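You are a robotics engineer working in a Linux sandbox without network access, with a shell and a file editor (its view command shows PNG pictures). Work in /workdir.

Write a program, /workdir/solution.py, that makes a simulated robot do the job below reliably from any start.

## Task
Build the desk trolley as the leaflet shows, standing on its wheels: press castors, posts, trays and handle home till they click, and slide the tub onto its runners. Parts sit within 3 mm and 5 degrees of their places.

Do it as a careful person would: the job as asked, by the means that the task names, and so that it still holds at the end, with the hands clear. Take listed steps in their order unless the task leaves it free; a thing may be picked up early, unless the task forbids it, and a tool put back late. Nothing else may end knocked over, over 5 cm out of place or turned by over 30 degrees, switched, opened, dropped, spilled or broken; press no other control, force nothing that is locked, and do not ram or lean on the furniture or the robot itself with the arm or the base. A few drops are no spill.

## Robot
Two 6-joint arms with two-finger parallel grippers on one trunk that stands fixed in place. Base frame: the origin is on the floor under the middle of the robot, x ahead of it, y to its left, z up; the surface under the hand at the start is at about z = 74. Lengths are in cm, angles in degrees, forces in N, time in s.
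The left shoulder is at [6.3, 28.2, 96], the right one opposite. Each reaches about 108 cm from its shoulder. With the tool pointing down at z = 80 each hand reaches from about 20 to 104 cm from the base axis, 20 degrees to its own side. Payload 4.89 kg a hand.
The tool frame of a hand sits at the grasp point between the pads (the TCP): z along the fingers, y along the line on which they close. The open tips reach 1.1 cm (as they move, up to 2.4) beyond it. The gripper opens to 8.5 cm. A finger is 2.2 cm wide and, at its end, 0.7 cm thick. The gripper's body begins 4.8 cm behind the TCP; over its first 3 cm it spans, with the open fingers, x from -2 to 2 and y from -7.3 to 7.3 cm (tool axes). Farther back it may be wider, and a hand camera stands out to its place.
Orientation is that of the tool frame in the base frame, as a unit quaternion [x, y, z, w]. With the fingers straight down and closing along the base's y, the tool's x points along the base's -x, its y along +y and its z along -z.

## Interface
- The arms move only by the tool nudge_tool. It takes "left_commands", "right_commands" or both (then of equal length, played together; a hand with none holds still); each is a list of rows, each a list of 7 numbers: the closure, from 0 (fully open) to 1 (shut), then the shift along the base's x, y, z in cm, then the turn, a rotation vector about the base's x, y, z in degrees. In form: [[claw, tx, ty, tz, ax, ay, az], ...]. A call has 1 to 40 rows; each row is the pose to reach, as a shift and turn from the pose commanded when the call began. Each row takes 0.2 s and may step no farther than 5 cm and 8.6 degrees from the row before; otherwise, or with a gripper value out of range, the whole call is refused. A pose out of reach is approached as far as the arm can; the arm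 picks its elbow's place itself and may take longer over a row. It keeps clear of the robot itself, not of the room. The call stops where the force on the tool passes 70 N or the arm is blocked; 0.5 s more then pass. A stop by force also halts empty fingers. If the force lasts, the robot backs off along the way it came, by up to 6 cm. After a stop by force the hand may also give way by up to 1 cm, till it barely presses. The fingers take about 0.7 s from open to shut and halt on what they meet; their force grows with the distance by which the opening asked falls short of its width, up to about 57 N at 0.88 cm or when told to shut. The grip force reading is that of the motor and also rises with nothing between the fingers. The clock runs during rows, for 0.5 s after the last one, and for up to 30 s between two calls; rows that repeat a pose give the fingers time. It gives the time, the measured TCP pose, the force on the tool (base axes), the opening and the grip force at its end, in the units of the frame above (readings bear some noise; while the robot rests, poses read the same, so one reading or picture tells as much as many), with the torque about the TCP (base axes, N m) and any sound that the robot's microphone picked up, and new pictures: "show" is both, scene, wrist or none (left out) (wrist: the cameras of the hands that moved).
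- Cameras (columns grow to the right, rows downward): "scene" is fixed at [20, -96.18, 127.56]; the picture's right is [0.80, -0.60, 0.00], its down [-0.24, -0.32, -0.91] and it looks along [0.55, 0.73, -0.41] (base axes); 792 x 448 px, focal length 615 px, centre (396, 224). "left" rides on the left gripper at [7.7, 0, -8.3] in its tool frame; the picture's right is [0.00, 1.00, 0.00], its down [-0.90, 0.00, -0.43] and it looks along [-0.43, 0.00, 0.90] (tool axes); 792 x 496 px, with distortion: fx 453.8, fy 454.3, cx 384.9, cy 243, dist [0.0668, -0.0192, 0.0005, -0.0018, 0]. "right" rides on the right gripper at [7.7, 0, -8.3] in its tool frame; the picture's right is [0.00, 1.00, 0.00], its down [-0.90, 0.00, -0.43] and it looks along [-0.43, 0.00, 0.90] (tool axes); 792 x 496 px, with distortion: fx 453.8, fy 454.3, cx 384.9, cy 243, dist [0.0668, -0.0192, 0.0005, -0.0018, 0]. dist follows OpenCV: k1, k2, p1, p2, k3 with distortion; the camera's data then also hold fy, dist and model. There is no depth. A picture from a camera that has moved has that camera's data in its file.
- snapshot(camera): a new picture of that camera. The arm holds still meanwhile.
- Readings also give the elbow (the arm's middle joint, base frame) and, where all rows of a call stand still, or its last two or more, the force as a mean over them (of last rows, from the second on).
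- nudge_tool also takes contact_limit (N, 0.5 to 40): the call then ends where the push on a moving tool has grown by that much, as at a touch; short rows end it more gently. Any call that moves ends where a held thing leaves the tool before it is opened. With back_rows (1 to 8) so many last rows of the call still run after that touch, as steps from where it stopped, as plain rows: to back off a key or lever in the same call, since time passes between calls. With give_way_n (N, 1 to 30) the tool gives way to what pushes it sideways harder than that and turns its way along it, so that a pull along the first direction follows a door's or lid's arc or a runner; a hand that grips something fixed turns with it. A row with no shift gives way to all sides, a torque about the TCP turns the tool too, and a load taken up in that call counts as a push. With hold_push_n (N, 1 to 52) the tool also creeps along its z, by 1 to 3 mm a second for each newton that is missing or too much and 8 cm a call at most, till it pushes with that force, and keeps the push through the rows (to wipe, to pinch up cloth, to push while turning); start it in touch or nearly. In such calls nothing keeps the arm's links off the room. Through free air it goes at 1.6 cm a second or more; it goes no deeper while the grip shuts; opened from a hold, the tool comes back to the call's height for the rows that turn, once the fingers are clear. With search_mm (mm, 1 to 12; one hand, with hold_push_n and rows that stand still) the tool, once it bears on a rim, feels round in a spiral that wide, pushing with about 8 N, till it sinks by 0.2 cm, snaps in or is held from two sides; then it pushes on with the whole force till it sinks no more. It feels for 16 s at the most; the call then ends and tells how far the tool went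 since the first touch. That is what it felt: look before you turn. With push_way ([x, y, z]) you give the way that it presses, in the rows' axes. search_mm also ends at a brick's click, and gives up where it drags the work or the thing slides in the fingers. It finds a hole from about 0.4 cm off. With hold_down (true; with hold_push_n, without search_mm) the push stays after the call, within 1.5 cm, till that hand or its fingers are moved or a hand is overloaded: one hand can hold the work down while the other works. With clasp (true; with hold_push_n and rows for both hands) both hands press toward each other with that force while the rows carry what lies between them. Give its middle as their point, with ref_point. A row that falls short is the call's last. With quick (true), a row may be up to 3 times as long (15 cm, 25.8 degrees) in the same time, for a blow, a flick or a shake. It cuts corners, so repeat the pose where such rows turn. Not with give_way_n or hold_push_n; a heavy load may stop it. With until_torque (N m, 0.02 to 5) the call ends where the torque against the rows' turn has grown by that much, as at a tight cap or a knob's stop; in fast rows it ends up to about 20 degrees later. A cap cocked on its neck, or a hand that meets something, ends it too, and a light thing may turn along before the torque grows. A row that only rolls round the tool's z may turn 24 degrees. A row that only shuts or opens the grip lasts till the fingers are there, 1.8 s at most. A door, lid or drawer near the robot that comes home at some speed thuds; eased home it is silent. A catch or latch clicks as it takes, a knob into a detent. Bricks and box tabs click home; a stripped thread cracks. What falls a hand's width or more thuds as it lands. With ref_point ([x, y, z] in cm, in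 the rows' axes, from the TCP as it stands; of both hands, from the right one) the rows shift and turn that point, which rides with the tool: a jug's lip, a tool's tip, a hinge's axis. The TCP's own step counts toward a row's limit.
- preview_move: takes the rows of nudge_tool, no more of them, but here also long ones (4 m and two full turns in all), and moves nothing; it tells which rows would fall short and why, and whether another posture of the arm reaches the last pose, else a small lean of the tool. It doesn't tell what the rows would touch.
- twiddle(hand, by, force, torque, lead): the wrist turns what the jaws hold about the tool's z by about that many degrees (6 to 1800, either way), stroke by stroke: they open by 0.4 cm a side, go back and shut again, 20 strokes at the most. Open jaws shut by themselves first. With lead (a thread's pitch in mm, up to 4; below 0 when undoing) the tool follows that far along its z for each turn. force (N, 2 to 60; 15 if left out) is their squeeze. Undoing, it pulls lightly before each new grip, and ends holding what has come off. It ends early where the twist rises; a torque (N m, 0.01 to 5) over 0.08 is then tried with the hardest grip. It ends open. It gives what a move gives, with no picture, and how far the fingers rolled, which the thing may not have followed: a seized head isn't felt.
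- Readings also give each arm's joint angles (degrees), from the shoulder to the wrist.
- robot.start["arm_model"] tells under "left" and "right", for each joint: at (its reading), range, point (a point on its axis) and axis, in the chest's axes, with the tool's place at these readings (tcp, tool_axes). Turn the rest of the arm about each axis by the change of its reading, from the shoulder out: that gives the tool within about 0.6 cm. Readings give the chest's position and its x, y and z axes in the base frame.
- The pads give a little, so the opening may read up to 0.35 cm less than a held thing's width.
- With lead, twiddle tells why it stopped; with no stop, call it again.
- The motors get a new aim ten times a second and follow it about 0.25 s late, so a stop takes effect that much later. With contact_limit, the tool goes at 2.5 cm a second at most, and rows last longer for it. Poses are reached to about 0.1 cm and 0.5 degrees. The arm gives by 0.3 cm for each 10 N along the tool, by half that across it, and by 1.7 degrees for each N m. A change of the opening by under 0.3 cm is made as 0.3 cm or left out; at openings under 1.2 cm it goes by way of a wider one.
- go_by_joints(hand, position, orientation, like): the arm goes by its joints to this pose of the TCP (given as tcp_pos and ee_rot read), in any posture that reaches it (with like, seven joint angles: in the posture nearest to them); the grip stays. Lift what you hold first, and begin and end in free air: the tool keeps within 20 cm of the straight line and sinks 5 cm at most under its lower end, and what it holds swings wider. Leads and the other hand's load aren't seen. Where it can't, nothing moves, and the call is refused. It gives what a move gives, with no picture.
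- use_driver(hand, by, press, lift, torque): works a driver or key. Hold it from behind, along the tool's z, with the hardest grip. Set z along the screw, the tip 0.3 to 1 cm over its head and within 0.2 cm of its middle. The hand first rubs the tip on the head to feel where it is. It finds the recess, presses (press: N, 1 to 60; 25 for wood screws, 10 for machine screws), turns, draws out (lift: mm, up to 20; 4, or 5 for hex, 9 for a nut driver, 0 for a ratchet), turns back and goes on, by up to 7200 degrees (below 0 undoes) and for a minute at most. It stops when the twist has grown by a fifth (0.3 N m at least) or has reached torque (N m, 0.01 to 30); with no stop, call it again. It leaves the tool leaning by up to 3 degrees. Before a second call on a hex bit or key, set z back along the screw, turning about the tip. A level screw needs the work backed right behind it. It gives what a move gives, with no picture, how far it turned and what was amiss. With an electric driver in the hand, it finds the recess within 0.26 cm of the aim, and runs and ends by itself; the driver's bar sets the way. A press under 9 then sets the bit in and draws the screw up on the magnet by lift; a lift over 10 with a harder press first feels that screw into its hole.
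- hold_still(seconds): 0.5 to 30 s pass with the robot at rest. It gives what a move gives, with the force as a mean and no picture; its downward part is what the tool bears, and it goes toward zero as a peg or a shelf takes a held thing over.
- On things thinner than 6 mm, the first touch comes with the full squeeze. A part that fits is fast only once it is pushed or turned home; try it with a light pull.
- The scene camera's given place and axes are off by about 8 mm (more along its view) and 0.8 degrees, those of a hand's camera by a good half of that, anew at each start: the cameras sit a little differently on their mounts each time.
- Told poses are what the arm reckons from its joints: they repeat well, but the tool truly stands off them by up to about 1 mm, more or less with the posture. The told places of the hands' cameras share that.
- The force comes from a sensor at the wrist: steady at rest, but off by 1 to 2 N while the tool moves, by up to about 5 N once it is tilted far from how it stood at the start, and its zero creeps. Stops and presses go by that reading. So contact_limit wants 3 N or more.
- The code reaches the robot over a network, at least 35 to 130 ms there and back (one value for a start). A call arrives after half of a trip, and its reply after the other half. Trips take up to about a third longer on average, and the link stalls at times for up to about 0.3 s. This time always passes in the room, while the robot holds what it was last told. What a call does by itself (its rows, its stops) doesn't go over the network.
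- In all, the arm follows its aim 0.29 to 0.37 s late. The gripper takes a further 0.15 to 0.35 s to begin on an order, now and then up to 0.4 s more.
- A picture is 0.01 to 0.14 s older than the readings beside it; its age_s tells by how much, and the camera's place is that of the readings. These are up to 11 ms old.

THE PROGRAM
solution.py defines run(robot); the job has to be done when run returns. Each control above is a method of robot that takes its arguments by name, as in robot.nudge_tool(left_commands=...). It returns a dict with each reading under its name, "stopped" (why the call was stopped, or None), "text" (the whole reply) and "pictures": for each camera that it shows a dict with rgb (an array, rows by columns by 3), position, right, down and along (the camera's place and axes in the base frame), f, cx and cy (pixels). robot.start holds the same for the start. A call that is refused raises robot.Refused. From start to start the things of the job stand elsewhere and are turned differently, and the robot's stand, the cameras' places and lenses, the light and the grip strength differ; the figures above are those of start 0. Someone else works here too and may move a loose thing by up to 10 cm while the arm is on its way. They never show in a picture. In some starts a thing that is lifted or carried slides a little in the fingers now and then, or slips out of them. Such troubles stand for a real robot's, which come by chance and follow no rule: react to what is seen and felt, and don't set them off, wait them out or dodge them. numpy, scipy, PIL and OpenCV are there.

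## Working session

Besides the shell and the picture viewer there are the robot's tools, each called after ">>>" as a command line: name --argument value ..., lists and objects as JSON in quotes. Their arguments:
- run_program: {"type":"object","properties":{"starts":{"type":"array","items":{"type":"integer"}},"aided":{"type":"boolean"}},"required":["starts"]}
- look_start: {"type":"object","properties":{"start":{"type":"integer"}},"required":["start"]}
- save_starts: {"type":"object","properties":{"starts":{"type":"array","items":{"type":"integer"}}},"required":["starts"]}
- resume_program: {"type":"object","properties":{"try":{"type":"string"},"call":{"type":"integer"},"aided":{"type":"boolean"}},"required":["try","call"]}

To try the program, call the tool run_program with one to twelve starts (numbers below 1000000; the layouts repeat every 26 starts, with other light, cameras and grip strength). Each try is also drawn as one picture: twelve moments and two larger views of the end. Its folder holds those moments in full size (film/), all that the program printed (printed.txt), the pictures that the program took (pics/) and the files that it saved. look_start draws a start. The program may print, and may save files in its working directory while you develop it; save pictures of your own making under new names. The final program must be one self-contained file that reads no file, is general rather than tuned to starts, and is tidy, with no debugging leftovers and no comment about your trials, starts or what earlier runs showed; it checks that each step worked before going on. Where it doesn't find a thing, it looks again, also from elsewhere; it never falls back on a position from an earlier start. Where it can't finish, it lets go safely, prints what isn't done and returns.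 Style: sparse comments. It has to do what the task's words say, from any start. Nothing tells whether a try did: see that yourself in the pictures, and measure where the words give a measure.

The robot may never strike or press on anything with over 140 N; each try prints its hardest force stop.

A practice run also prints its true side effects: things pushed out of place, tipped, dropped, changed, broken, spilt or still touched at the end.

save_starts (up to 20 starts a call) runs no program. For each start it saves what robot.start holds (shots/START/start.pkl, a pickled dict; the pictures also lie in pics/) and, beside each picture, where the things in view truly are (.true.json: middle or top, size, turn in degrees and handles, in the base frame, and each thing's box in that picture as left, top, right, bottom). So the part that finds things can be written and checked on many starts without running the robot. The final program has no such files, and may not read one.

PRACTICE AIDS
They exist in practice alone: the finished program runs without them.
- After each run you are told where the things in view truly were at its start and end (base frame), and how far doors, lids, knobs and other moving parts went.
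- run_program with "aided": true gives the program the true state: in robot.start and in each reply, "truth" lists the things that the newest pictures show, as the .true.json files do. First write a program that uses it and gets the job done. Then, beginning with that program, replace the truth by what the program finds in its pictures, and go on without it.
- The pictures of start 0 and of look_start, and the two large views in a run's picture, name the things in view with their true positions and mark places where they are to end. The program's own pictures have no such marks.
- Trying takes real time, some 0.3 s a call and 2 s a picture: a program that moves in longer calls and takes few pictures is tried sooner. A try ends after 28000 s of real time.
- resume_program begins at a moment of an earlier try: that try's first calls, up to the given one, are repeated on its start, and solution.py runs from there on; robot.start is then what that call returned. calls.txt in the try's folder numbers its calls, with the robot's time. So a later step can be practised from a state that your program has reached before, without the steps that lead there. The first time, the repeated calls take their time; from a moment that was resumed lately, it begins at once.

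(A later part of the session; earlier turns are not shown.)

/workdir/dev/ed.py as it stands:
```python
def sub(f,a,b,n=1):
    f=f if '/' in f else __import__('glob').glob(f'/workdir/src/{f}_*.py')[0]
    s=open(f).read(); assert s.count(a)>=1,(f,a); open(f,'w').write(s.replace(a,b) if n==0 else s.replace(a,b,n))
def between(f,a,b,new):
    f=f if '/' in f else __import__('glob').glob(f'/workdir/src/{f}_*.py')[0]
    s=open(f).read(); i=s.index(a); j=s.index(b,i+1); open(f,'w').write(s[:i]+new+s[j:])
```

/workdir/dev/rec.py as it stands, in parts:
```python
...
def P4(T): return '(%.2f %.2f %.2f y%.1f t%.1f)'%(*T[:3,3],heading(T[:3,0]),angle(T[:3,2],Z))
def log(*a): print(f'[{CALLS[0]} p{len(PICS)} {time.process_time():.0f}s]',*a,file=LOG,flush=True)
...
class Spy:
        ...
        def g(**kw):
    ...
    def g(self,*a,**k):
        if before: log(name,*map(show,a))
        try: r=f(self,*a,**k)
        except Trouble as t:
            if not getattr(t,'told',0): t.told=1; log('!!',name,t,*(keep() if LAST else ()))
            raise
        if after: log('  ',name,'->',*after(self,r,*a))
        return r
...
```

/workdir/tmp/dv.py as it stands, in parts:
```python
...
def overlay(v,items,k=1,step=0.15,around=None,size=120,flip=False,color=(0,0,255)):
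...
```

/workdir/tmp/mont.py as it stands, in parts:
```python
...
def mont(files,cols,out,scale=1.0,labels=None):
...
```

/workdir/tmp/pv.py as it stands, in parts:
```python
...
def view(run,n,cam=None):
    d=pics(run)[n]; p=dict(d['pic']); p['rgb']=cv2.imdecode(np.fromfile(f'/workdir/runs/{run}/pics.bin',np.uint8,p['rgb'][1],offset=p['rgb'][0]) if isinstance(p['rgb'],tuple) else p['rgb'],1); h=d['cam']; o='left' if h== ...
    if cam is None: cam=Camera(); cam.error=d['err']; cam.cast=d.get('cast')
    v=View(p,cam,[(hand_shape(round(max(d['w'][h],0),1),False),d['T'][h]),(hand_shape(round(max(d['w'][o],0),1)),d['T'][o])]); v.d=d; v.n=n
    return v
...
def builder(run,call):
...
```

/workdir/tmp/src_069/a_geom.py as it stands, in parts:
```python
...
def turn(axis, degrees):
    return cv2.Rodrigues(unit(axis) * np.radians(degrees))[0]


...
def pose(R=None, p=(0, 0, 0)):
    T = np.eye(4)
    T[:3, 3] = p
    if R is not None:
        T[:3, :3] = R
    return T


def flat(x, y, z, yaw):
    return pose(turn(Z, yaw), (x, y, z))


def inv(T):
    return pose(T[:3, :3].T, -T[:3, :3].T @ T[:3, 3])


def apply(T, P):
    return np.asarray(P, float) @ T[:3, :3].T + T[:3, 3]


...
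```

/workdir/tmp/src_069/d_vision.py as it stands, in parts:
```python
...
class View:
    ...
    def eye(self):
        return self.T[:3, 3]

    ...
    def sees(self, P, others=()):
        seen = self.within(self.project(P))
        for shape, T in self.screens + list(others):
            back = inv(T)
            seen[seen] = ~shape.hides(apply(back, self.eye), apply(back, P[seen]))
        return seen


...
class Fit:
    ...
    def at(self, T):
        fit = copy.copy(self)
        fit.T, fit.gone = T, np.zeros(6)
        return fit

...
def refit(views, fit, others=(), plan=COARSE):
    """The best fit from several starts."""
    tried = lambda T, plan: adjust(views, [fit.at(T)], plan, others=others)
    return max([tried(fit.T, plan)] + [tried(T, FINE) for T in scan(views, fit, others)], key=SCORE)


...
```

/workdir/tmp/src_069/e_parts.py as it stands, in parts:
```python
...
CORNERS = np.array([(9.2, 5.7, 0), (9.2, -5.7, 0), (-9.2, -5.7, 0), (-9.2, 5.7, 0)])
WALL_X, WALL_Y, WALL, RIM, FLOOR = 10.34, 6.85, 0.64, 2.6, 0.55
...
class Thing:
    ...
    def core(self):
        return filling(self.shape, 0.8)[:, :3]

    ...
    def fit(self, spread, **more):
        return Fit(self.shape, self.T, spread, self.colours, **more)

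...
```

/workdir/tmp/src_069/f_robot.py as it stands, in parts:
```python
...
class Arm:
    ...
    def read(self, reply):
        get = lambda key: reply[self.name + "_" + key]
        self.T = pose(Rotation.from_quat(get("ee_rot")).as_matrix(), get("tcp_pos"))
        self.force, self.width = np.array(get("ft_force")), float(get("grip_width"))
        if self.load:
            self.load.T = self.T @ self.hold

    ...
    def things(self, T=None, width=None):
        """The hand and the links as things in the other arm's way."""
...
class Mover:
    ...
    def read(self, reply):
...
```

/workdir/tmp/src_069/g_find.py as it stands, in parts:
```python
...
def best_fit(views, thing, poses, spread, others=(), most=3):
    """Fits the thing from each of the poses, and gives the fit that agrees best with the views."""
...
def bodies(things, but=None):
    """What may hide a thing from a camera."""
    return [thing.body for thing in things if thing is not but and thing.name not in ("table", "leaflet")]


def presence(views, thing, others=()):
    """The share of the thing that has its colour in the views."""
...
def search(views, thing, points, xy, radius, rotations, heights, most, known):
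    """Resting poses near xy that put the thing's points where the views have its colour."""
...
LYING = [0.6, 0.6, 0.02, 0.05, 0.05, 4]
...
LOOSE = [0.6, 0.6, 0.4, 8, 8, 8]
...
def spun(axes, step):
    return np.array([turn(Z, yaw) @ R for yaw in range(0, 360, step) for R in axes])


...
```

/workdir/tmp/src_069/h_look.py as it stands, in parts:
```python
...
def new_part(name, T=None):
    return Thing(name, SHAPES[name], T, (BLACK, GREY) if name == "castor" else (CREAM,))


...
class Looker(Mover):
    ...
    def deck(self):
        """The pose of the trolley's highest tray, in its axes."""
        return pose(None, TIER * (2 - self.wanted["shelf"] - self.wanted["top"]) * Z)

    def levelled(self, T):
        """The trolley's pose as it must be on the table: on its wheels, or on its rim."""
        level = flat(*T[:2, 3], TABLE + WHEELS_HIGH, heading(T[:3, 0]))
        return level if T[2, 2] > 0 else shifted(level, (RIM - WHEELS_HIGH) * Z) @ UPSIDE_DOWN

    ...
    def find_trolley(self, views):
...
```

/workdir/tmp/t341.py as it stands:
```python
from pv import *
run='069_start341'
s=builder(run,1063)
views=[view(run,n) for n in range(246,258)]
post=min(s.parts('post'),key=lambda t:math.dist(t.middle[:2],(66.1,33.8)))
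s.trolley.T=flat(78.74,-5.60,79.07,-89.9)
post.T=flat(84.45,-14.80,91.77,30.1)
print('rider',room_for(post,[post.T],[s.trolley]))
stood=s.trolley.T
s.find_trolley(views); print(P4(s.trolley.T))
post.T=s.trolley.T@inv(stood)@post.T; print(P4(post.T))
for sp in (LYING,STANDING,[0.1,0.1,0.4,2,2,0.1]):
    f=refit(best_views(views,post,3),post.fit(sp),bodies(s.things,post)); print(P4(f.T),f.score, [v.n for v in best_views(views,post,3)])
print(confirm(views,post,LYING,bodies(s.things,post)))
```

```bash
cd /workdir/tmp; cat >> t341.py <<'E'
print([ (v.n, round(float(v.sees(apply(post.T,post.core),bodies(s.things,post)).mean()),2)) for v in views])
for v in views:
    if v.n in (250,251,257): 
        f=refit([v],post.fit(LYING),bodies(s.things,post)); print(v.n,P4(f.T),f.score,presence([v],post,bodies(s.things,post)))
ims=[overlay(v,[(post.shape,post.T),(s.trolley.shape,s.trolley.T)],2,0.15,post.middle,200,flip=True) for v in views if v.n in (250,251,257,256)]
mont(ims,4,'/workdir/tmp/a.png',1)
E
python3 t341.py | tail -4; sed -n 150,262p ../src/d_vision.py; sed -n 116,132p ../src/g_find.py
```

```text
[(246, 0.0), (247, 0.0), (248, 0.0), (249, 0.0), (250, 0.27), (251, 0.82), (252, 0.0), (253, 0.0), (254, 0.0), (255, 0.0), (256, 0.0), (257, 0.18)]
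250 (89.17 -12.93 91.77 y50.1 t0.0) 0.4956436429456321 0.8571428571428571
251 (89.61 -13.43 91.76 y47.7 t0.0) 0.3373908582674104 0.7052631578947368
257 (90.07 -12.44 91.77 y46.7 t0.0) 0.17267037857954032 0.8
    P, normal, weight, peaks, offsets = edge_slopes(view, shape, T, reach, colours, others)
    nearness = np.exp(-0.7 * np.linspace(-1, 1, peaks.shape[1]) ** 2)
    pick = np.arange(len(P)), (np.sqrt(peaks.clip(0, 8)) * nearness).argmax(1)
    target = (view.project(apply(T, P)) * normal).sum(1) + np.where(peaks[pick] > 0, offsets[pick], 0)
    return P, normal, target, weight, (peaks[pick] / 3).clip(0, 1)


def rates(view, fit, P, normal):
    """How fast edge points cross the picture as the fit moves, and as the camera does."""
    W, R = apply(fit.T, P), view.T[:3, :3]
    Q = (W - view.eye) @ R
    dQ = normal * view.f / Q[:, 2:]
    dQ = np.column_stack([dQ, -(dQ * Q[:, :2]).sum(1) / Q[:, 2]])
    dW = dQ @ R.T
    return np.hstack([dW, np.cross(W - apply(fit.T, fit.pivot), dW)]) @ fit.basis, -np.hstack([dQ, np.cross(Q, dQ)])


class Fit:
    """A shape whose pose is sought. spread holds its leeway: shifts (cm), then turns (degrees), in axes."""

    def __init__(self, shape, T, spread, colours=(CREAM,), axes=None, pivot=(0, 0, 0)):
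        self.shape, self.T, self.colours, self.pivot = shape, T.copy(), colours, np.array(pivot, float)
        axes = np.eye(3) if axes is None else axes
        scale = np.concatenate([spread[:3], np.radians(spread[3:])])
        self.basis = np.kron(np.eye(2), axes) * scale
        self.gone = np.zeros(6)
        self.score = self.evidence = 0.0

    def at(self, T):
        fit = copy.copy(self)
        fit.T, fit.gone = T, np.zeros(6)
        return fit

    def step(self, x):
        move = self.basis @ x
        self.T = shifted(swung(self.T, cv2.Rodrigues(move[3:])[0], apply(self.T, self.pivot)), move[:3])
        self.gone += x
        return self


COARSE = ((16, True), (10, True), (6, True), (4, False), (3, False), (2, False), (2, False))
FINE = COARSE[3:]
CLOSE = ((6, False),) + FINE
SCORE = lambda fit: fit.score


def adjust(views, fits, plan=COARSE, cameras=(), others=()):
    """Moves the fits, and the given cameras on their mounts, till the edges agree with the views."""
    bodies = list(fits) + list(cameras)
    n = 6 * len(bodies)
    for reach, outline in plan:
        pairs = []
        for view in views:
            for k, fit in enumerate(fits):
                if view in getattr(fit, "views", views):
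                    rest = list(others) + [(f.shape, f.T) for f in fits if f is not fit and view in getattr(f, "views", views)]
                    pairs.append((view, k) + match_edges(view, fit.shape, fit.T, reach,
                                                         fit.colours if outline else None, rest))
        for sweep in range(3):
            H = np.eye(n)
            g = -np.concatenate([b.gone for b in bodies])
            tally = np.zeros((len(fits), 2))
            for view, k, P, normal, target, weight, strength in pairs:
                miss = target - (view.project(apply(fits[k].T, P)) * normal).sum(1)
                J = np.zeros((len(P), n))
                J[:, 6 * k:6 * k + 6], by_camera = rates(view, fits[k], P, normal)
                for j, mount in enumerate(cameras, len(fits)):
                    if mount.camera is view.camera:
                        J[:, 6 * j:6 * j + 6] = by_camera @ mount.basis
                width = max(0.7, reach * 0.4 / (1 + 0.5 * sweep))
                w = weight * strength / (1 + (miss / width) ** 2) ** 2 / (2.0 * width) ** 2
                H += J.T @ (J * w[:, None])
                g += J.T @ (w * miss)
                tally[k] += (weight * (strength > 0) * np.exp(-(miss / 1.5) ** 2)).sum(), weight.sum()
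            x = np.linalg.solve(H, g)
            for j, body in enumerate(bodies):
                body.step(x[6 * j:6 * j + 6])
    for fit, (agreeing, total) in zip(fits, tally):
        fit.score, fit.evidence = agreeing / (total + 5), (agreeing - 0.45 * total) / len(views)
    return fits[0]


def scan(views, fit, others, most=4):
    """The likeliest few poses within the fit's leeway, since edges that run side by side can mislead one."""
    J, weights, answers, grid = [], [], [], np.linspace(-1.5, 1.5, 121)
    for view, colours in itertools.product(views, (None, fit.colours)):
        scale = view.f[0] / max(np.linalg.norm(apply(fit.T, fit.shape.middle) - view.eye), 10)
        P, normal, weight, peaks, _ = edge_slopes(view, fit.shape, fit.T, round(1.5 * scale), colours, others)
        columns = np.rint(np.linspace(0, peaks.shape[1] - 1, len(grid))).astype(int)
        answers.append(maximum_filter1d((peaks / 5).clip(0, 1), 2)[:, columns])
        J.append(rates(view, fit, P, normal)[0] / scale / (grid[1] - grid[0]))
        weights.append(weight)
    J, weights, answers = (np.concatenate(k).astype(np.float32) for k in (J, weights, answers))
    random, x = np.random.default_rng(0), np.zeros((1, 6))
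    for scatter, blur, count in ((1.4, 8, 5000), (0.5, 5, 3000), (0.25, 3.5, 2000), (0.12, 3, 1500)):
        x = np.vstack([x, x[random.integers(len(x), size=count)] + random.normal(0, scatter, (count, 6))])
        near = answers.copy()
        for k in range(-2 * int(blur), 2 * int(blur) + 1):
            np.maximum(near, np.roll(answers, k, 1) * math.exp(-(k / blur) ** 2), out=near)
        near[:, [0, -1]] = 0
        merit = []
        for batch in np.array_split(x.astype(np.float32), count // 100):
            columns = (batch @ J.T + len(grid) / 2).clip(0, len(grid) - 1).astype(np.int32)
            merit.append(near.ravel()[columns + len(grid) * np.arange(len(J), dtype=np.int32)] @ weights)
        x = x[np.argsort(0.003 * (x * x).sum(1) - np.concatenate(merit) / (weights.sum() + 1))[:count // 25]]
    chosen = []
    for candidate in x:
        if len(chosen) < most and all(np.abs(J @ (candidate - other)).max(initial=0) > 8 for other in chosen):
            chosen.append(candidate)
    return [fit.at(fit.T).step(candidate).T for candidate in chosen]


def refit(views, fit, others=(), plan=COARSE):

def bodies(things, but=None):
    """What may hide a thing from a camera."""
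    return [thing.body for thing in things if thing is not but and thing.name not in ("table", "leaflet")]


def presence(views, thing, others=()):
    """The share of the thing that has its colour in the views."""
    P = apply(thing.T, thing.core)
    hits = seen = 0
    for view in views:
        u, v = np.rint(view.project(P[view.sees(P, others)])).astype(int).T
        label = view.label[v, u]
        hits, seen = hits + np.maximum(np.isin(label, thing.colours), 0.7 * (label == GREY)).sum(), seen + len(u)
    return hits / (seen + 0.5)
```

View /workdir/tmp/a.png

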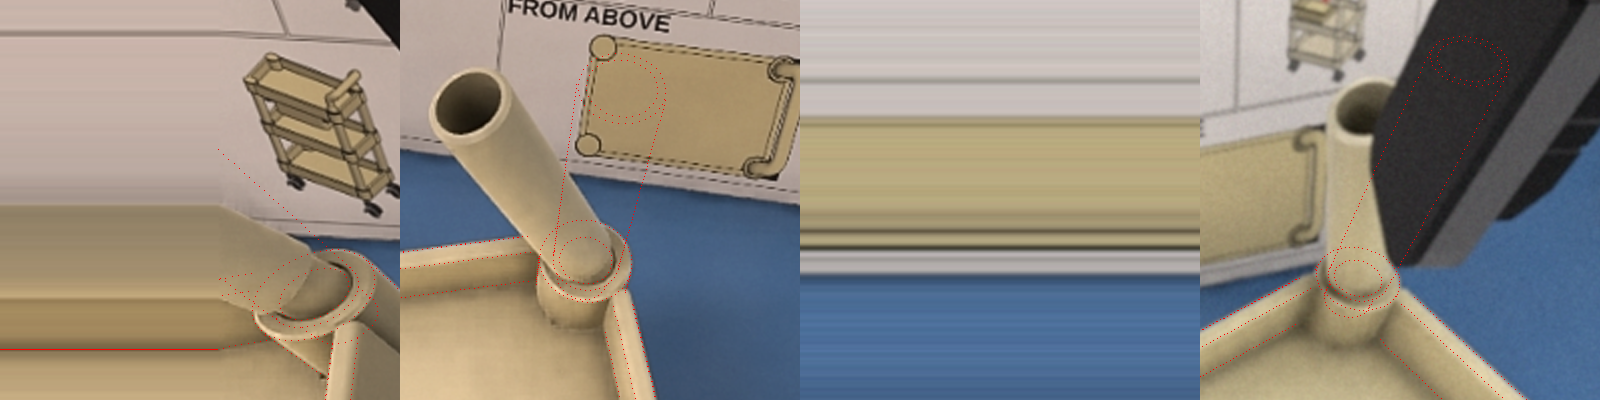

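```bash
cd /workdir/runs; cat > ../tmp/dips.py <<'E'
import glob,re,sys,numpy as np
rows=[]
for f in sorted(glob.glob('/workdir/runs/0[4-9]*/log.txt')+glob.glob('/workdir/runs/1*/log.txt')):
    if len(sys.argv)>1 and f.split('/')[-2][:3]<sys.argv[1]: continue
    L=open(f).read().split('\n'); cur=None
    for i,l in enumerate(L):
        m=re.search(r'\] (mount_\w+|hang_tub|turn_over)(.*)',l)
        if m and '!!' not in l: cur=m.group(1); tier=m.group(2).split()[-1] if m.group(2).split() else ''
        if cur=='mount_post' and 'insert ->' in l:
            v=[float(x) for x in re.findall(r'-?\d+\.?\d*',l.split('insert ->')[1])]
            n=sum(' dip ' in k for k in L[max(0,i-9):i])
            r=next((k for k in L[i+1:i+6] if ' relax ' in k),None)
            if r is None: continue
            w=[float(x) for x in re.findall(r'-?\d+\.?\d*',r.split('relax')[1])]
            rows.append((f.split('/')[-2],int(tier),v[2],v[5],180-v[10],n,'True' in r,w[2]-(v[8]-v[2]),w[7],L[i+1].split()[0][1:],int(r.split()[0][1:])-int(l.split()[0][1:])))
print(len(rows))
z=np.array([r[2] for r in rows]); ok=np.array([r[6] for r in rows]); calls=np.array([r[10] for r in rows])
live=calls>0
for a,b in zip((-1,.35,.5,.6,.7,.75,.8,.85,.9,.95),(.35,.5,.6,.7,.75,.8,.85,.9,.95,1.1)):
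    k=(z>=a)&(z<b); print(a,b,k.sum(),'pressed',(k&live).sum(),'failed',(k&live&~ok).sum())
for r in rows:
    if r[10]>0 and not r[6] or r[2]>0.88: print(*[round(x,2) if isinstance(x,float) else x for x in r])
E
python3 ../tmp/dips.py
```

```text
577
-1 0.35 245 pressed 227 failed 2
0.35 0.5 47 pressed 43 failed 0
0.5 0.6 54 pressed 51 failed 0
0.6 0.7 113 pressed 108 failed 0
0.7 0.75 15 pressed 11 failed 0
0.75 0.8 49 pressed 47 failed 1
0.8 0.85 46 pressed 43 failed 2
0.85 0.9 4 pressed 4 failed 0
0.9 0.95 2 pressed 2 failed 1
0.95 1.1 2 pressed 2 failed 2
049_start118 1 0.79 8.9 22.4 5 False 0.43 16.8 630 14
058_start214 1 0.91 7.7 19.0 1 True 0.04 22.1 638 5
059_start260 0 0.81 8.1 20.3 1 False -1.88 10.5 488 8
059_start272 0 0.8 7.0 19.4 1 False -2.94 10.6 494 11
060_start290 1 0.26 0.2 19.9 1 False -0.78 0.4 687 3
068_start314 0 0.33 1.2 58.6 1 False -0.65 43.3 666 8
068_start324 1 1.01 12.4 58.1 1 False 0.6 53.3 849 8
068_start330 1 0.94 10.5 58.4 1 False -2.16 0.7 1018 7
069_start341 1 0.97 12.4 20.2 1 False -1.37 12.3 1098 7
```

```bash
cd /workdir/tmp; python3 pv.py 069_start341 262 263 264 265 266 267 268 269 270 -c 3 -s 0.6 2>&1 | tail -3; sed -n 1,132p ../src/g_find.py
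```

```text
# ---------------------------------------------------------------- finding things

CELL = 0.4
TRUSTED = 0.4
PLAN = np.moveaxis(np.mgrid[44:128:CELL, -88:66:CELL], 0, -1)


def cells(P):
    return np.clip(np.rint((P[..., :2] - PLAN[0, 0]) / CELL), 0, np.array(PLAN.shape[:2]) - 1).astype(np.int32)


def share(views, P, colours, ignore=(), known=()):
    """For each point: in how many views it has one of the colours, and in how many it can be judged."""
    points = P.reshape(-1, 3).astype(np.float32)
    hits, seen = np.zeros((2, len(points)), np.float32)
    among = lambda kinds: np.isin(np.arange(HIDDEN + 1), kinds)
    for view in views:
        uv = view.project(points)
        inside = np.nonzero(view.within(uv))[0]
        u, v = np.rint(uv[inside]).astype(int).T
        label = view.shown()[v, u]
        for thing in known:
            outline = view.project(thing.corners(0.2))
            lo, hi = outline.min(0), outline.max(0)
            k = np.nonzero(among(thing.colours)[label] & (u > lo[0]) & (u < hi[0]) & (v > lo[1]) & (v < hi[1]))[0]
            if len(k):
                eye, Q = apply(inv(thing.T), view.eye), apply(inv(thing.T), points[inside[k]])
                depth = np.where(among(colours)[label[k]], 3, 1)[:, None]
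                label[k[thing.crate.hides(eye, eye + depth * (Q - eye), 0.2)]] = HIDDEN
        hits[inside] += among(colours)[label]
        seen[inside] += ~among((HIDDEN, *ignore))[label]
    return hits.reshape(P.shape[:-1]), seen.reshape(P.shape[:-1])


def level(height):
    return np.dstack([PLAN, np.full(PLAN.shape[:2], TABLE + height)])


def solidity(views, P, colours, ignore=(), known=()):
    hits, seen = share(views, P, colours, ignore, known)
    return (hits / (seen + 0.4)) ** 2


def open_table(table, leaflet):
    """The cells of the plan where a loose part can be."""
    x, y = np.moveaxis(PLAN, 2, 0)
    free = (x > table.edge - 0.4) & (y > table.sides[0] + 1) & (y < table.sides[1] - 1) & (x < min(table.edge + 55, 114))
    depth, side, _ = np.moveaxis(apply(inv(leaflet.T), level(1)), 2, 0)
    return free & ((depth < -0.5) | (np.abs(side) > leaflet.bounds[1][1]))


def disc(radius):
    n = int(radius / CELL)
    kernel = (np.hypot(*np.mgrid[-n:n + 1, -n:n + 1]) * CELL <= radius).astype(np.float32)
    return kernel / kernel.sum()


def peaks(values, least, spacing, most):
    values, found = values.copy(), []
    while len(found) < most and values.max() > least:
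        found.append(PLAN[np.unravel_index(values.argmax(), values.shape)])
        values[np.linalg.norm(PLAN - found[-1], axis=2) < spacing] = 0
    return found


def beyond(size, yaw):
    """For the cells round a turned rectangle: how far outside it they lie."""
    n = int((np.hypot(*size) / 2 + 2.5) / CELL)
    grid = np.moveaxis(np.mgrid[-n:n + 1, -n:n + 1], 0, -1) * CELL
    return (np.abs(grid @ turn(Z, yaw)[:2, :2]) - np.array(size) / 2).max(2)


def find_rectangles(views, size, height, colours, most, known=(), ignore=(BLACK,)):
    """Poses on the table at which a rectangle of that colour stands out from what is around it."""
    hits, seen = share(views, level(height), colours, ignore, known)
    grey = share(views, level(height), (GREY,), known=known)[0]
    inside, around = (2 * hits - seen) / (seen + 0.1), (seen - 2 * (hits + grey)) / (seen + 0.1)
    yaws, scores = np.arange(0, 180, 5), []
    for yaw in yaws:
        out = beyond(size, yaw)
        kernels = [k.astype(np.float32) / k.sum() for k in ((out < 0) & (out > -3.5), (out > 0.3) & (out < 2))]
        scores.append(cv2.filter2D(inside, -1, kernels[0]) + cv2.filter2D(around, -1, kernels[1]))
    best, way = np.max(scores, 0), np.argmax(scores, 0)
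    return [flat(*xy, TABLE, yaws[way[tuple(cells(xy))]]) for xy in peaks(best, 0.75, min(size), most)]


@functools.lru_cache(4096)
def depth_along(shape, up):
    return shape.bounds(across(up).T)[0][2]


def lowest(shape, R):
    return depth_along(shape, tuple(R[2].round(3)))


def resting(shape, T, height=0.0):
    return pose(T[:3, :3], (*T[:2, 3], TABLE + height - lowest(shape, T[:3, :3])))


def best_views(views, thing, most, others=()):
    """The views that show most of the thing, and largest."""
    P = apply(thing.T, thing.core)
    worth = [view.sees(P, others).mean() ** 2 / np.linalg.norm(view.eye - thing.middle) for view in views]
    return [views[k] for k in np.argsort(worth)[::-1][:most] if worth[k] > 0.1 * max(worth)]


def best_fit(views, thing, poses, spread, others=(), most=3):
    """Fits the thing from each of the poses, and gives the fit that agrees best with the views."""
    thing = Thing(thing.name, thing.shape, poses[0], thing.colours)
    views = best_views(views, thing, most, others)
    pivot = (thing.bounds[0] + thing.bounds[1]) / 2
    fits = [Fit(thing.shape, T, spread, thing.colours, pivot=pivot) for T in poses]
    return max((adjust(views, [fit], COARSE, others=others) for fit in fits if views), key=lambda fit: fit.score,
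               default=fits[0])


def bodies(things, but=None):
    """What may hide a thing from a camera."""
    return [thing.body for thing in things if thing is not but and thing.name not in ("table", "leaflet")]


def presence(views, thing, others=()):
    """The share of the thing that has its colour in the views."""
    P = apply(thing.T, thing.core)
    hits = seen = 0
    for view in views:
        u, v = np.rint(view.project(P[view.sees(P, others)])).astype(int).T
        label = view.label[v, u]
        hits, seen = hits + np.maximum(np.isin(label, thing.colours), 0.7 * (label == GREY)).sum(), seen + len(u)
    return hits / (seen + 0.5)
```

View /workdir/tmp/a.png

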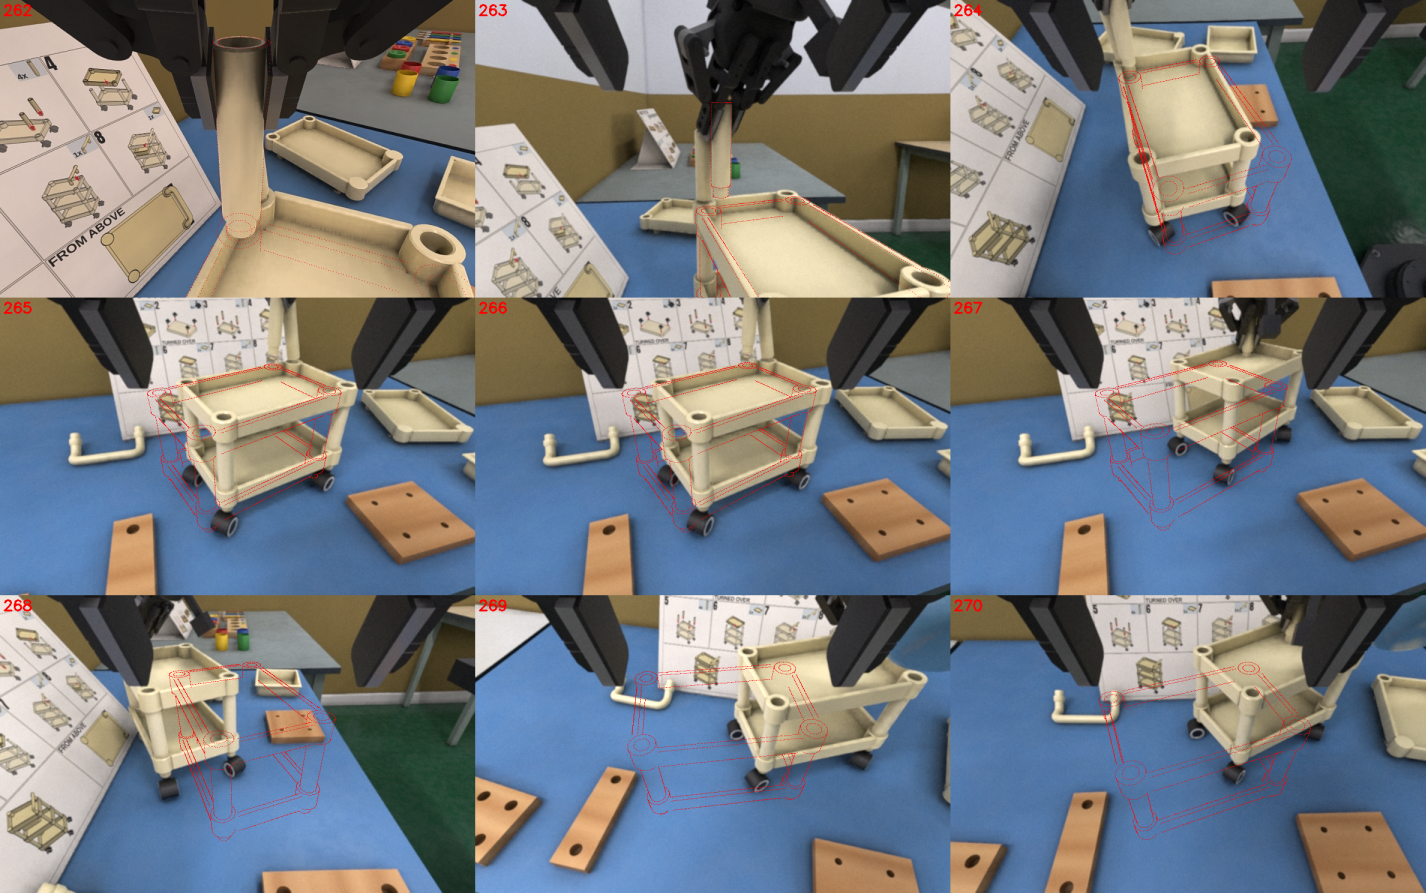

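```bash
cd /workdir; sed -n 145,300p src/g_find.py; grep -n "class Thing" -A52 src/e_parts.py src/b_shape.py | cut -d- -f3- | head -70
```

```text
def search(views, thing, points, xy, radius, rotations, heights, most, known):
    """Resting poses near xy that put the thing's points where the views have its colour."""
    size, middle = 0.3, points.mean(0)
    half = radius + np.linalg.norm(points - middle, axis=1).max() + 2 * size
    corner = np.array([xy[0] - half, xy[1] - half, TABLE])
    turned = (points - middle) @ rotations.transpose(0, 2, 1)
    lift = np.array([-lowest(thing.shape, R) + R[2] @ middle for R in rotations])
    turned[:, :, 2] += lift[:, None]
    count = np.ceil(np.array([2 * half, 2 * half, turned[:, :, 2].max() + max(heights)]) / size).astype(int) + 2
    voxels = corner + size * np.moveaxis(np.indices(count), 0, -1)
    views = sorted(views, key=lambda view: -view.sees(voxels[::9, ::9, 4].reshape(-1, 3)).mean())[:7]
    solid = gaussian_filter(solidity(views, voxels, thing.colours, (), known), 0.8).ravel()
    steps = np.arange(-int(radius / size), int(radius / size) + 1, 2)
    shifts = np.array(list(itertools.product(steps, steps, np.rint(np.array(heights) / size).astype(int))))
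    strides = np.array([count[1] * count[2], count[2], 1])
    found = []
    for R, up, cells in zip(rotations, lift, np.rint((turned + (half, half, 0)) / size).astype(int) @ strides):
        scores = solid[cells + (shifts @ strides)[:, None]].sum(1)
        found.append((scores.max(), pose(R, (*xy, TABLE + up) + size * shifts[scores.argmax()] - R @ middle)))
    return distinct([T for _, T in sorted(found, key=lambda pair: -pair[0])[:150]], most, np.inf, 28)


LYING = [0.6, 0.6, 0.02, 0.05, 0.05, 4]
UPRIGHT = [0.4, 0.4, 0.02, 0.05, 0.05, 0.01]
LOOSE = [0.6, 0.6, 0.4, 8, 8, 8]
UPSIDE_DOWN = pose(turn(X, 180))


def find_table(views):
    """The table top as far as it is blue, and the leaflet that stands on it."""
    hits, seen = share(views, level(0), (BLUE,), (BLACK,))
    blue = cv2.morphologyEx((hits > 0.6 * seen).astype(np.uint8), cv2.MORPH_OPEN, np.ones((5, 5), np.uint8)) > 0
    if blue.sum() * CELL ** 2 < 1000:
        raise Trouble("the table is not in view")
    edge = np.median(PLAN[blue.argmax(0), 0, 0][blue.any(0)]) - CELL / 2
    right, left = np.percentile(PLAN[blue][:, 1], (0.3, 99.7))
    table = Thing("table", Shape().box((edge, right - 60, TABLE - 8), (edge + 90, left + 60, TABLE), 0), np.eye(4), ())
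    table.edge, table.sides = edge, (right, left)
    covered = (hits <= 0.15 * seen).astype(np.float32)
    inside = (PLAN[..., 0] > edge + 20) & (PLAN[..., 1] > right + 20) & (PLAN[..., 1] < left - 20)
    feet = [(PLAN[-1, 0, 0], 0.0, 0.0)]
    for yaw in range(-24, 25, 2):
        kernel = (beyond((12, 40), yaw) < 0).astype(np.float32)
        full = cv2.filter2D(covered, -1, kernel / kernel.sum(), borderType=cv2.BORDER_REPLICATE)
        spots = PLAN[inside & (full > 0.985)]
        if len(spots):
            feet.append((*spots[spots[:, 0] < spots[:, 0].min() + 0.5].mean(0), yaw))
    x, y, yaw = min(feet)
    T = flat(x, y, TABLE, yaw) @ pose(turn(Y, 28), -6 * X)
    return [table, Thing("leaflet", Shape().box((0, -23, -1), (14, 23, 33), 0), T, (GREY, CREAM, BLACK))]


def tray_poses(tray, T):
    ends = [T, T @ flat(0, 0, 0, 180)][:1 + (tray.name == "top")]
    return [resting(tray.shape, T @ side) for T in ends for side in (UPSIDE_DOWN, np.eye(4))[:1 + (tray.name != "base")]]


def find_trays(views, trays, known=(), spread=LYING, most_views=3):
    """Gives each tray the outline that it fits best."""
    spots = find_rectangles(views, (20.9, 13.9), 2.2, (CREAM,), len(trays) + 1, known)
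    others = bodies(known)
    fits = [[best_fit(views, tray, tray_poses(tray, T), spread, others, most_views) for T in spots] for tray in trays]
    for choice in sorted(itertools.permutations(range(len(spots)), len(trays)),
                         key=lambda choice: -sum(row[k].score for row, k in zip(fits, choice)))[:1]:
        return [row[k] for row, k in zip(fits, choice)]
    return []


def find_tub(views, tub, known):
    fits = [best_fit(views, tub, [resting(tub.shape, T @ flat(0, 0, 0, yaw) @ side) for yaw in (0, 90)
                                  for side in (np.eye(4), UPSIDE_DOWN)], LYING, bodies(known))
            for T in find_rectangles(views, (12.6, 12.6), 3.5, (CREAM,), 2, known)]
    return max(fits, key=lambda fit: fit.score, default=None)


BLOCKS = ((20.0, 10.4, 1.8), (11.5, 11.1, 1.6), (15.5, 5.0, 1.8))


def find_block(views, size, known):
    """One of the wooden holders that the small parts came in, as a list."""
    x, y, z = size
    for T in find_rectangles(views, (x, y), z, (WOOD,), 1, known, (BLACK, CREAM)):
        block = Thing("holder", Shape().box((-x / 2, -y / 2, 0), (x / 2, y / 2, z)), T, (WOOD,))
        block.T = best_fit(views, block, [T, T @ flat(0, 0, 0, 90)][:1 + (x < 1.3 * y)], LYING, bodies(known), 5).T
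        block.size = size
        return [block]
    return []


def find_racked_posts(views, rack, known):
    holes = [apply(rack.T, (x, y, BLOCKS[0][2])) for x in (-7.5, -2.5, 2.5, 7.5) for y in (-2.7, 2.7)]
    posts = [Thing("post", post_shape(), pose(None, hole)) for hole in holes]
    posts = [post for post in posts if presence(views, post, bodies(known)) > 0.6]
    return [post for post in posts if confirm(views, post, UPRIGHT, bodies(known + posts, post))]


def spun(axes, step):
    return np.array([turn(Z, yaw) @ R for yaw in range(0, 360, step) for R in axes])


HALF_HANDLE = np.array([(0, 5.7, -0.7), (0, 5.7, 0.2), *LEG, (2.37, 2.8, 4.71), (2.37, 0.9, 4.71)])
SEARCHES = {
    "handle": (np.vstack([HALF_HANDLE, HALF_HANDLE @ MIRROR]),
               spun([turn(X, roll) @ turn(Y, tilt) for tilt in range(-135, 91, 15) for roll in (-14, 0, 14)], 10)),
    "post": (np.arange(-0.7, 8.3, 0.8)[:, None] * Z, spun([turn(Y, tilt) for tilt in (0, 70, 90, 110)], 10))}


def fit_loose(views, thing, xy, known):
    """The pose of a small part that lies near xy, on the table or on something low."""
    points, rotations = SEARCHES[thing.name]
    poses = search(views, thing, points, xy, 3.6, rotations, (0, 0.9, 1.7, 2.6), 5, known)
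    return best_fit(views, thing, poses, LOOSE, bodies(known), 4)


def cream_spots(views, known, free):
    solid = free * np.maximum.reduce([solidity(views, level(z), (CREAM,), (), known) for z in (0.9, 2.2, 3.6, 6.3)])
    return peaks(cv2.filter2D((solid > 0.4) * solid, -1, disc(6)), 0.015, 8, 3)


def find_slender(views, thing, known, free):
    """The handle, or a post that lies about."""
    fits = []
    for xy in cream_spots(views, known, free):
        fits.append(fit_loose(views, thing, xy, known))
        if fits[-1].score > 0.55:
            break
    return max(fits, key=lambda fit: fit.score, default=None)


def twin_edges(views, floor, size, others):
    """Poses over a floor that have an edge on both sides of their x axis, a post's width apart; the clearest first."""
    grid, near = (np.moveaxis(np.mgrid[-x:x + 0.01:0.1, -y:y + 0.01:0.1], 0, -1) for x, y in (size, (4.5, 4.5)))
    found = []
    for height in (1.0, 2.0, 3.0):
        P = apply(floor, np.dstack([grid, np.full(grid.shape[:2], height)])).reshape(-1, 3)
        seen = np.reshape([view.sees(P, others) for view in views], (-1, *grid.shape[:2]))
        light = np.log([sample(view.image(None), view.project(P)).mean(1) + 4 for view in views]).reshape(seen.shape)
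        slopes = np.stack(np.gradient(light, axis=(1, 2)), -1)
        for yaw in range(0, 180, 4):
            axes = turn(Z, yaw)[:2, :2]
            edge = (np.minimum(np.abs(slopes @ axes[:, 1]) / 0.05, 1) * seen).sum(0) / (seen.sum(0) + 0.7)
            along, aside = np.moveaxis(near @ axes, 2, 0)
            lines = [(np.abs(along) < 4.2) & (np.abs(aside - by) < 0.12) for by in (-1.06, 0, 1.06)]
            left, middle, right = (cv2.filter2D(edge, -1, line / line.sum(), borderType=cv2.BORDER_CONSTANT) for line in lines)
            merit = np.sqrt(np.abs(left * right)) - 0.7 * middle
            found.append((merit.max(), floor @ flat(*grid.reshape(-1, 2)[merit.argmax()], height, yaw)))
    return distinct([T for _, T in sorted(found, key=lambda pair: -pair[0])], 3, 1.5, 15)


def find_inside(views, post, tray, known):
    """A post that lies in a tray or the tub, whose colour it shares."""
    floor = flat(*tray.T[:2, 3], tray.T[2, 3] + FLOOR * (tray.T[2, 2] > 0), heading(tray.T[:3, 0]))
    others, size = bodies(known), tray.bounds[1][:2] - 1.2
    views = best_views(views, Thing("floor", Shape().box((*-size, 1), (*size, 2)), floor), 4, others)
    fit = Fit(post.shape, floor, LOOSE, pivot=np.mean(post.bounds, 0))
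    fits = [refit(views, fit.at(T @ flat(0, 0, 0, end) @ pose(turn(Y, 90), -fit.pivot[2] * X)), others, CLOSE)
src/e_parts.py:117:class Thing:
    def __init__(self, name, shape, T=None, colours=(CREAM,)):
        self.name, self.T, self.colours = name, T, colours
        self.reshape(shape)

    def reshape(self, shape):
        self.shape, self.bounds = shape, shape.bounds()
        self.crate = Shape().box(*self.bounds, 0)

    @property
    def balls(self):
        return filling(self.shape, 0.5)

    @property
    def core(self):
        return filling(self.shape, 0.8)[:, :3]

    @property
    def body(self):
        return self.shape, self.T

    @property
    def middle(self):
        return apply(self.T, (self.bounds[0] + self.bounds[1]) / 2)

    def corners(self, grow=0.0):
        return apply(self.T, list(itertools.product(*zip(self.bounds[0] - grow, self.bounds[1] + grow))))

    def fit(self, spread, **more):
        return Fit(self.shape, self.T, spread, self.colours, **more)

    def distance(self, P, within=np.inf):
        """Signed distances; those beyond within are only bounded from below."""
        P = apply(inv(self.T), P)
        d = np.maximum(self.bounds[0] - P, P - self.bounds[1]).max(-1)
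        near = d < within
        if near.any():
            d[near] = self.shape.distance(P[near])
        return d
```

```bash
cd /workdir; grep -n "def distinct" -A10 src/a_geom.py; PYTHONPATH=dev python3 - <<'E'
from ed import *
sub('g','''def search(views, thing, points, xy, radius, rotations, heights, most, known):
    """Resting poses near xy that put the thing's points where the views have its colour."""
    size, middle = 0.3, points.mean(0)
''','''def search(views, thing, points, xy, radius, rotations, heights, most, known, size=0.3):
    """Resting poses near xy that put the thing's points where the views have its colour."""
    middle = points.mean(0)
''')
E
cd tmp; cat > t342.py <<'E'
from pv import *
import time
run='069_start341'
s=builder(run,1063)
s.things=[t for t in s.things if t.name not in ('top','handle')]
for ns in ((264,265,266),(267,268,269),(270,271,272),(273,274,275),(276,277,278),(267,),(269,)):
    views=[view(run,n) for n in ns]
    tr=s.trolley; tr.T=flat(80.99,-6.27,79.07,-71.8)
    t0=time.time()
    known=[t for t in s.things[2:] if t is not tr]
    P=tr.core[tr.core[:,2]>0]
    poses=search(views,tr,P[::1+len(P)//300],tr.middle[:2],22,spun([np.eye(3)],5)[:36],(0,),3,known,0.6)
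    t1=time.time()
    print(ns,len(P),'%.1f'%(t1-t0))
    for T in poses:
        T=s.levelled(T); f=refit(views,tr.fit(LYING).at(T),bodies(known)); g=best_fit(views,tr,[T],LYING,bodies(known)); print('   ',P4(T),'->',P4(f.T),round(f.score,2),P4(g.T),round(g.score,2))
E
python3 t342.py
```

```text
103:def distinct(poses, most, far, bent):
104-    """The first poses that are shifted or turned from each other by more than so much."""
105-    chosen = []
106-    for T in poses:
107-        if all((np.array(apart(T, other)) > (far, bent)).any() for other in chosen):
108-            chosen.append(T)
109-        if len(chosen) >= most:
110-            break
111-    return chosen
112-
113-
(264, 265, 266) 602 0.1
    (83.46 -9.90 79.08 y105.0 t0.0) -> (83.35 -9.79 79.04 y102.2 t0.0) 0.73 (83.35 -9.79 79.04 y102.2 t0.0) 0.73
    (85.86 -11.06 79.08 y135.0 t0.0) -> (85.90 -11.06 79.08 y135.3 t0.0) 0.16 (85.74 -10.74 79.09 y133.7 t0.0) 0.14
    (84.63 -9.93 79.08 y75.0 t0.0) -> (84.80 -9.67 79.09 y74.7 t0.0) 0.22 (84.64 -9.96 79.09 y76.5 t0.0) 0.2
(267, 268, 269) 602 0.1
    (93.06 -18.29 79.08 y115.0 t0.0) -> (92.58 -18.15 79.04 y116.9 t0.1) 0.7 (92.58 -18.14 79.04 y116.9 t0.0) 0.7
    (94.24 -18.32 79.08 y85.0 t0.0) -> (94.52 -17.55 79.07 y84.3 t0.0) 0.23 (94.12 -18.04 79.08 y85.7 t0.0) 0.21
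    (94.26 -17.05 79.08 y145.0 t0.0) -> (94.00 -16.84 79.10 y141.5 t0.0) 0.23 (94.21 -16.99 79.09 y145.2 t0.0) 0.21
(270, 271, 272) 602 0.1
    (93.06 -18.28 79.08 y120.0 t0.0) -> (92.75 -18.38 79.04 y119.0 t0.0) 0.78 (92.75 -18.37 79.04 y119.0 t0.0) 0.78
    (93.06 -18.24 79.08 y150.0 t0.0) -> (93.16 -18.06 79.08 y154.2 t0.0) 0.2 (93.01 -18.24 79.08 y148.7 t0.0) 0.2
    (90.65 -19.52 79.08 y90.0 t0.0) -> (90.87 -19.54 79.07 y92.1 t0.0) 0.29 (90.84 -19.53 79.07 y91.9 t0.0) 0.28
(273, 274, 275) 602 0.1
    (93.06 -18.28 79.08 y120.0 t0.0) -> (93.04 -18.46 79.04 y118.7 t0.0) 0.74 (93.04 -18.46 79.04 y118.7 t0.0) 0.73
    (94.26 -15.84 79.08 y155.0 t0.0) -> (94.27 -16.12 79.09 y155.6 t0.0) 0.22 (94.38 -16.07 79.08 y156.2 t0.0) 0.21
    (94.25 -17.12 79.08 y90.0 t0.0) -> (93.93 -17.60 79.09 y93.1 t0.0) 0.25 (93.94 -17.60 79.09 y93.2 t0.0) 0.25
(276, 277, 278) 602 0.1
    (93.06 -18.28 79.08 y120.0 t0.0) -> (93.22 -18.52 79.03 y119.1 t0.0) 0.75 (93.22 -18.51 79.04 y119.1 t0.0) 0.75
    (94.26 -17.04 79.08 y150.0 t0.0) -> (94.54 -17.02 79.07 y148.0 t0.0) 0.25 (94.54 -17.01 79.07 y148.0 t0.0) 0.25
    (90.65 -18.32 79.08 y90.0 t0.0) -> (90.68 -17.95 79.10 y90.6 t0.0) 0.27 (90.45 -18.30 79.08 y90.7 t0.0) 0.26
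(267,) 602 0.1
    (93.06 -17.07 79.08 y125.0 t0.0) -> (92.35 -18.04 79.09 y116.4 t0.0) 0.7 (92.50 -18.02 79.08 y117.9 t0.0) 0.5
    (94.25 -17.11 79.08 y95.0 t0.0) -> (94.17 -17.61 79.08 y96.7 t0.0) 0.29 (94.16 -17.60 79.08 y96.7 t0.0) 0.28
    (95.45 -14.62 79.08 y170.0 t0.0) -> (95.97 -14.96 79.09 y166.1 t0.0) 0.28 (95.85 -14.59 79.09 y170.1 t0.0) 0.27
(269,) 602 0.1
    (94.17 -14.74 79.08 y25.0 t0.0) -> (94.11 -13.47 79.08 y26.9 t0.0) 0.48 (94.71 -14.78 79.08 y25.2 t0.0) 0.29
    (93.06 -18.29 79.08 y115.0 t0.0) -> (92.60 -18.16 79.07 y117.0 t0.0) 0.76 (92.59 -18.16 79.08 y117.0 t0.0) 0.76
    (93.02 -18.34 79.08 y65.0 t0.0) -> (92.20 -18.46 79.08 y67.7 t0.0) 0.24 (92.87 -18.37 79.09 y63.6 t0.0) 0.23
```

```bash
cd /workdir; sed -n 300,312p src/g_find.py; grep -n "^CORNERS\|^RIM\|^TIER\|^POST\b\|^FLOOR\|RIM, \|TIER, " src/e_parts.py; cd tmp; cat > t343.py <<'E'
from pv import *
run='069_start341'
s=builder(run,1063)
views=[view(run,n) for n in range(246,258)]
s.find_trolley(views); print(P4(s.trolley.T))
known=s.things[1:]
post=new_part('post')
for corner in CORNERS:
    seat=s.trolley.T@s.deck@pose(None,(*corner[:2],RIM+0.4))
    leans=[seat]+[seat@pose(R) for R in spun([turn(Y,18)],45)]
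    f=best_fit(views,post,leans,LOOSE,bodies(known),4); post.T=f.T
    print(corner,P4(inv(seat)@f.T),round(f.score,2),round(presence(views,post,bodies(known)),2))
E
python3 t343.py
```

```text
    fits = [refit(views, fit.at(T @ flat(0, 0, 0, end) @ pose(turn(Y, 90), -fit.pivot[2] * X)), others, CLOSE)
            for T in (twin_edges(views, floor, size, others) if views else ()) for end in (0, 180)]
    clear = lambda fit: min(thing.distance(apply(fit.T, post.core)).min() for thing in known) > 0.4
    return max((fit for fit in fits if fit.score > 0.7 and clear(fit)), key=SCORE, default=None)


DARK, LIGHT, STEEL = range(3)
AGREEMENT = np.array([[-0.5, -1.0, -0.7, -1.0, 1.0, -0.3, 0.0],
                      [0.3, -0.7, 0.5, 0.0, -1.0, 1.0, 0.0],
                      [0.7, -0.6, 0.4, 0.0, -1.0, 1.0, 0.0]], np.float32)


def castor_skin():
3:CORNERS = np.array([(9.2, 5.7, 0), (9.2, -5.7, 0), (-9.2, -5.7, 0), (-9.2, 5.7, 0)])
4:WALL_X, WALL_Y, WALL, RIM, FLOOR = 10.34, 6.85, 0.64, 2.6, 0.55
8:POST, SPIGOT, TIER = 8.55, 1.15, 10.11
11:TUB_RIM, TUB_WALL, TUB_HANGS, TUB_SAG = 3.6, 5.84, 0.55, 4.3
(80.99 -6.27 79.08 y-71.8 t0.0)
[9.2 5.7 0. ] (-0.13 0.09 -0.13 y179.9 t21.3) 0.57 0.97
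[ 9.2 -5.7  0. ] (0.27 0.14 0.02 y-135.0 t20.7) 0.37 0.55
[-9.2 -5.7  0. ] (-0.37 -0.23 -0.14 y-89.7 t14.1) 0.31 0.69
[-9.2  5.7  0. ] (0.02 0.15 -0.03 y-90.1 t21.0) 0.21 0.63
```

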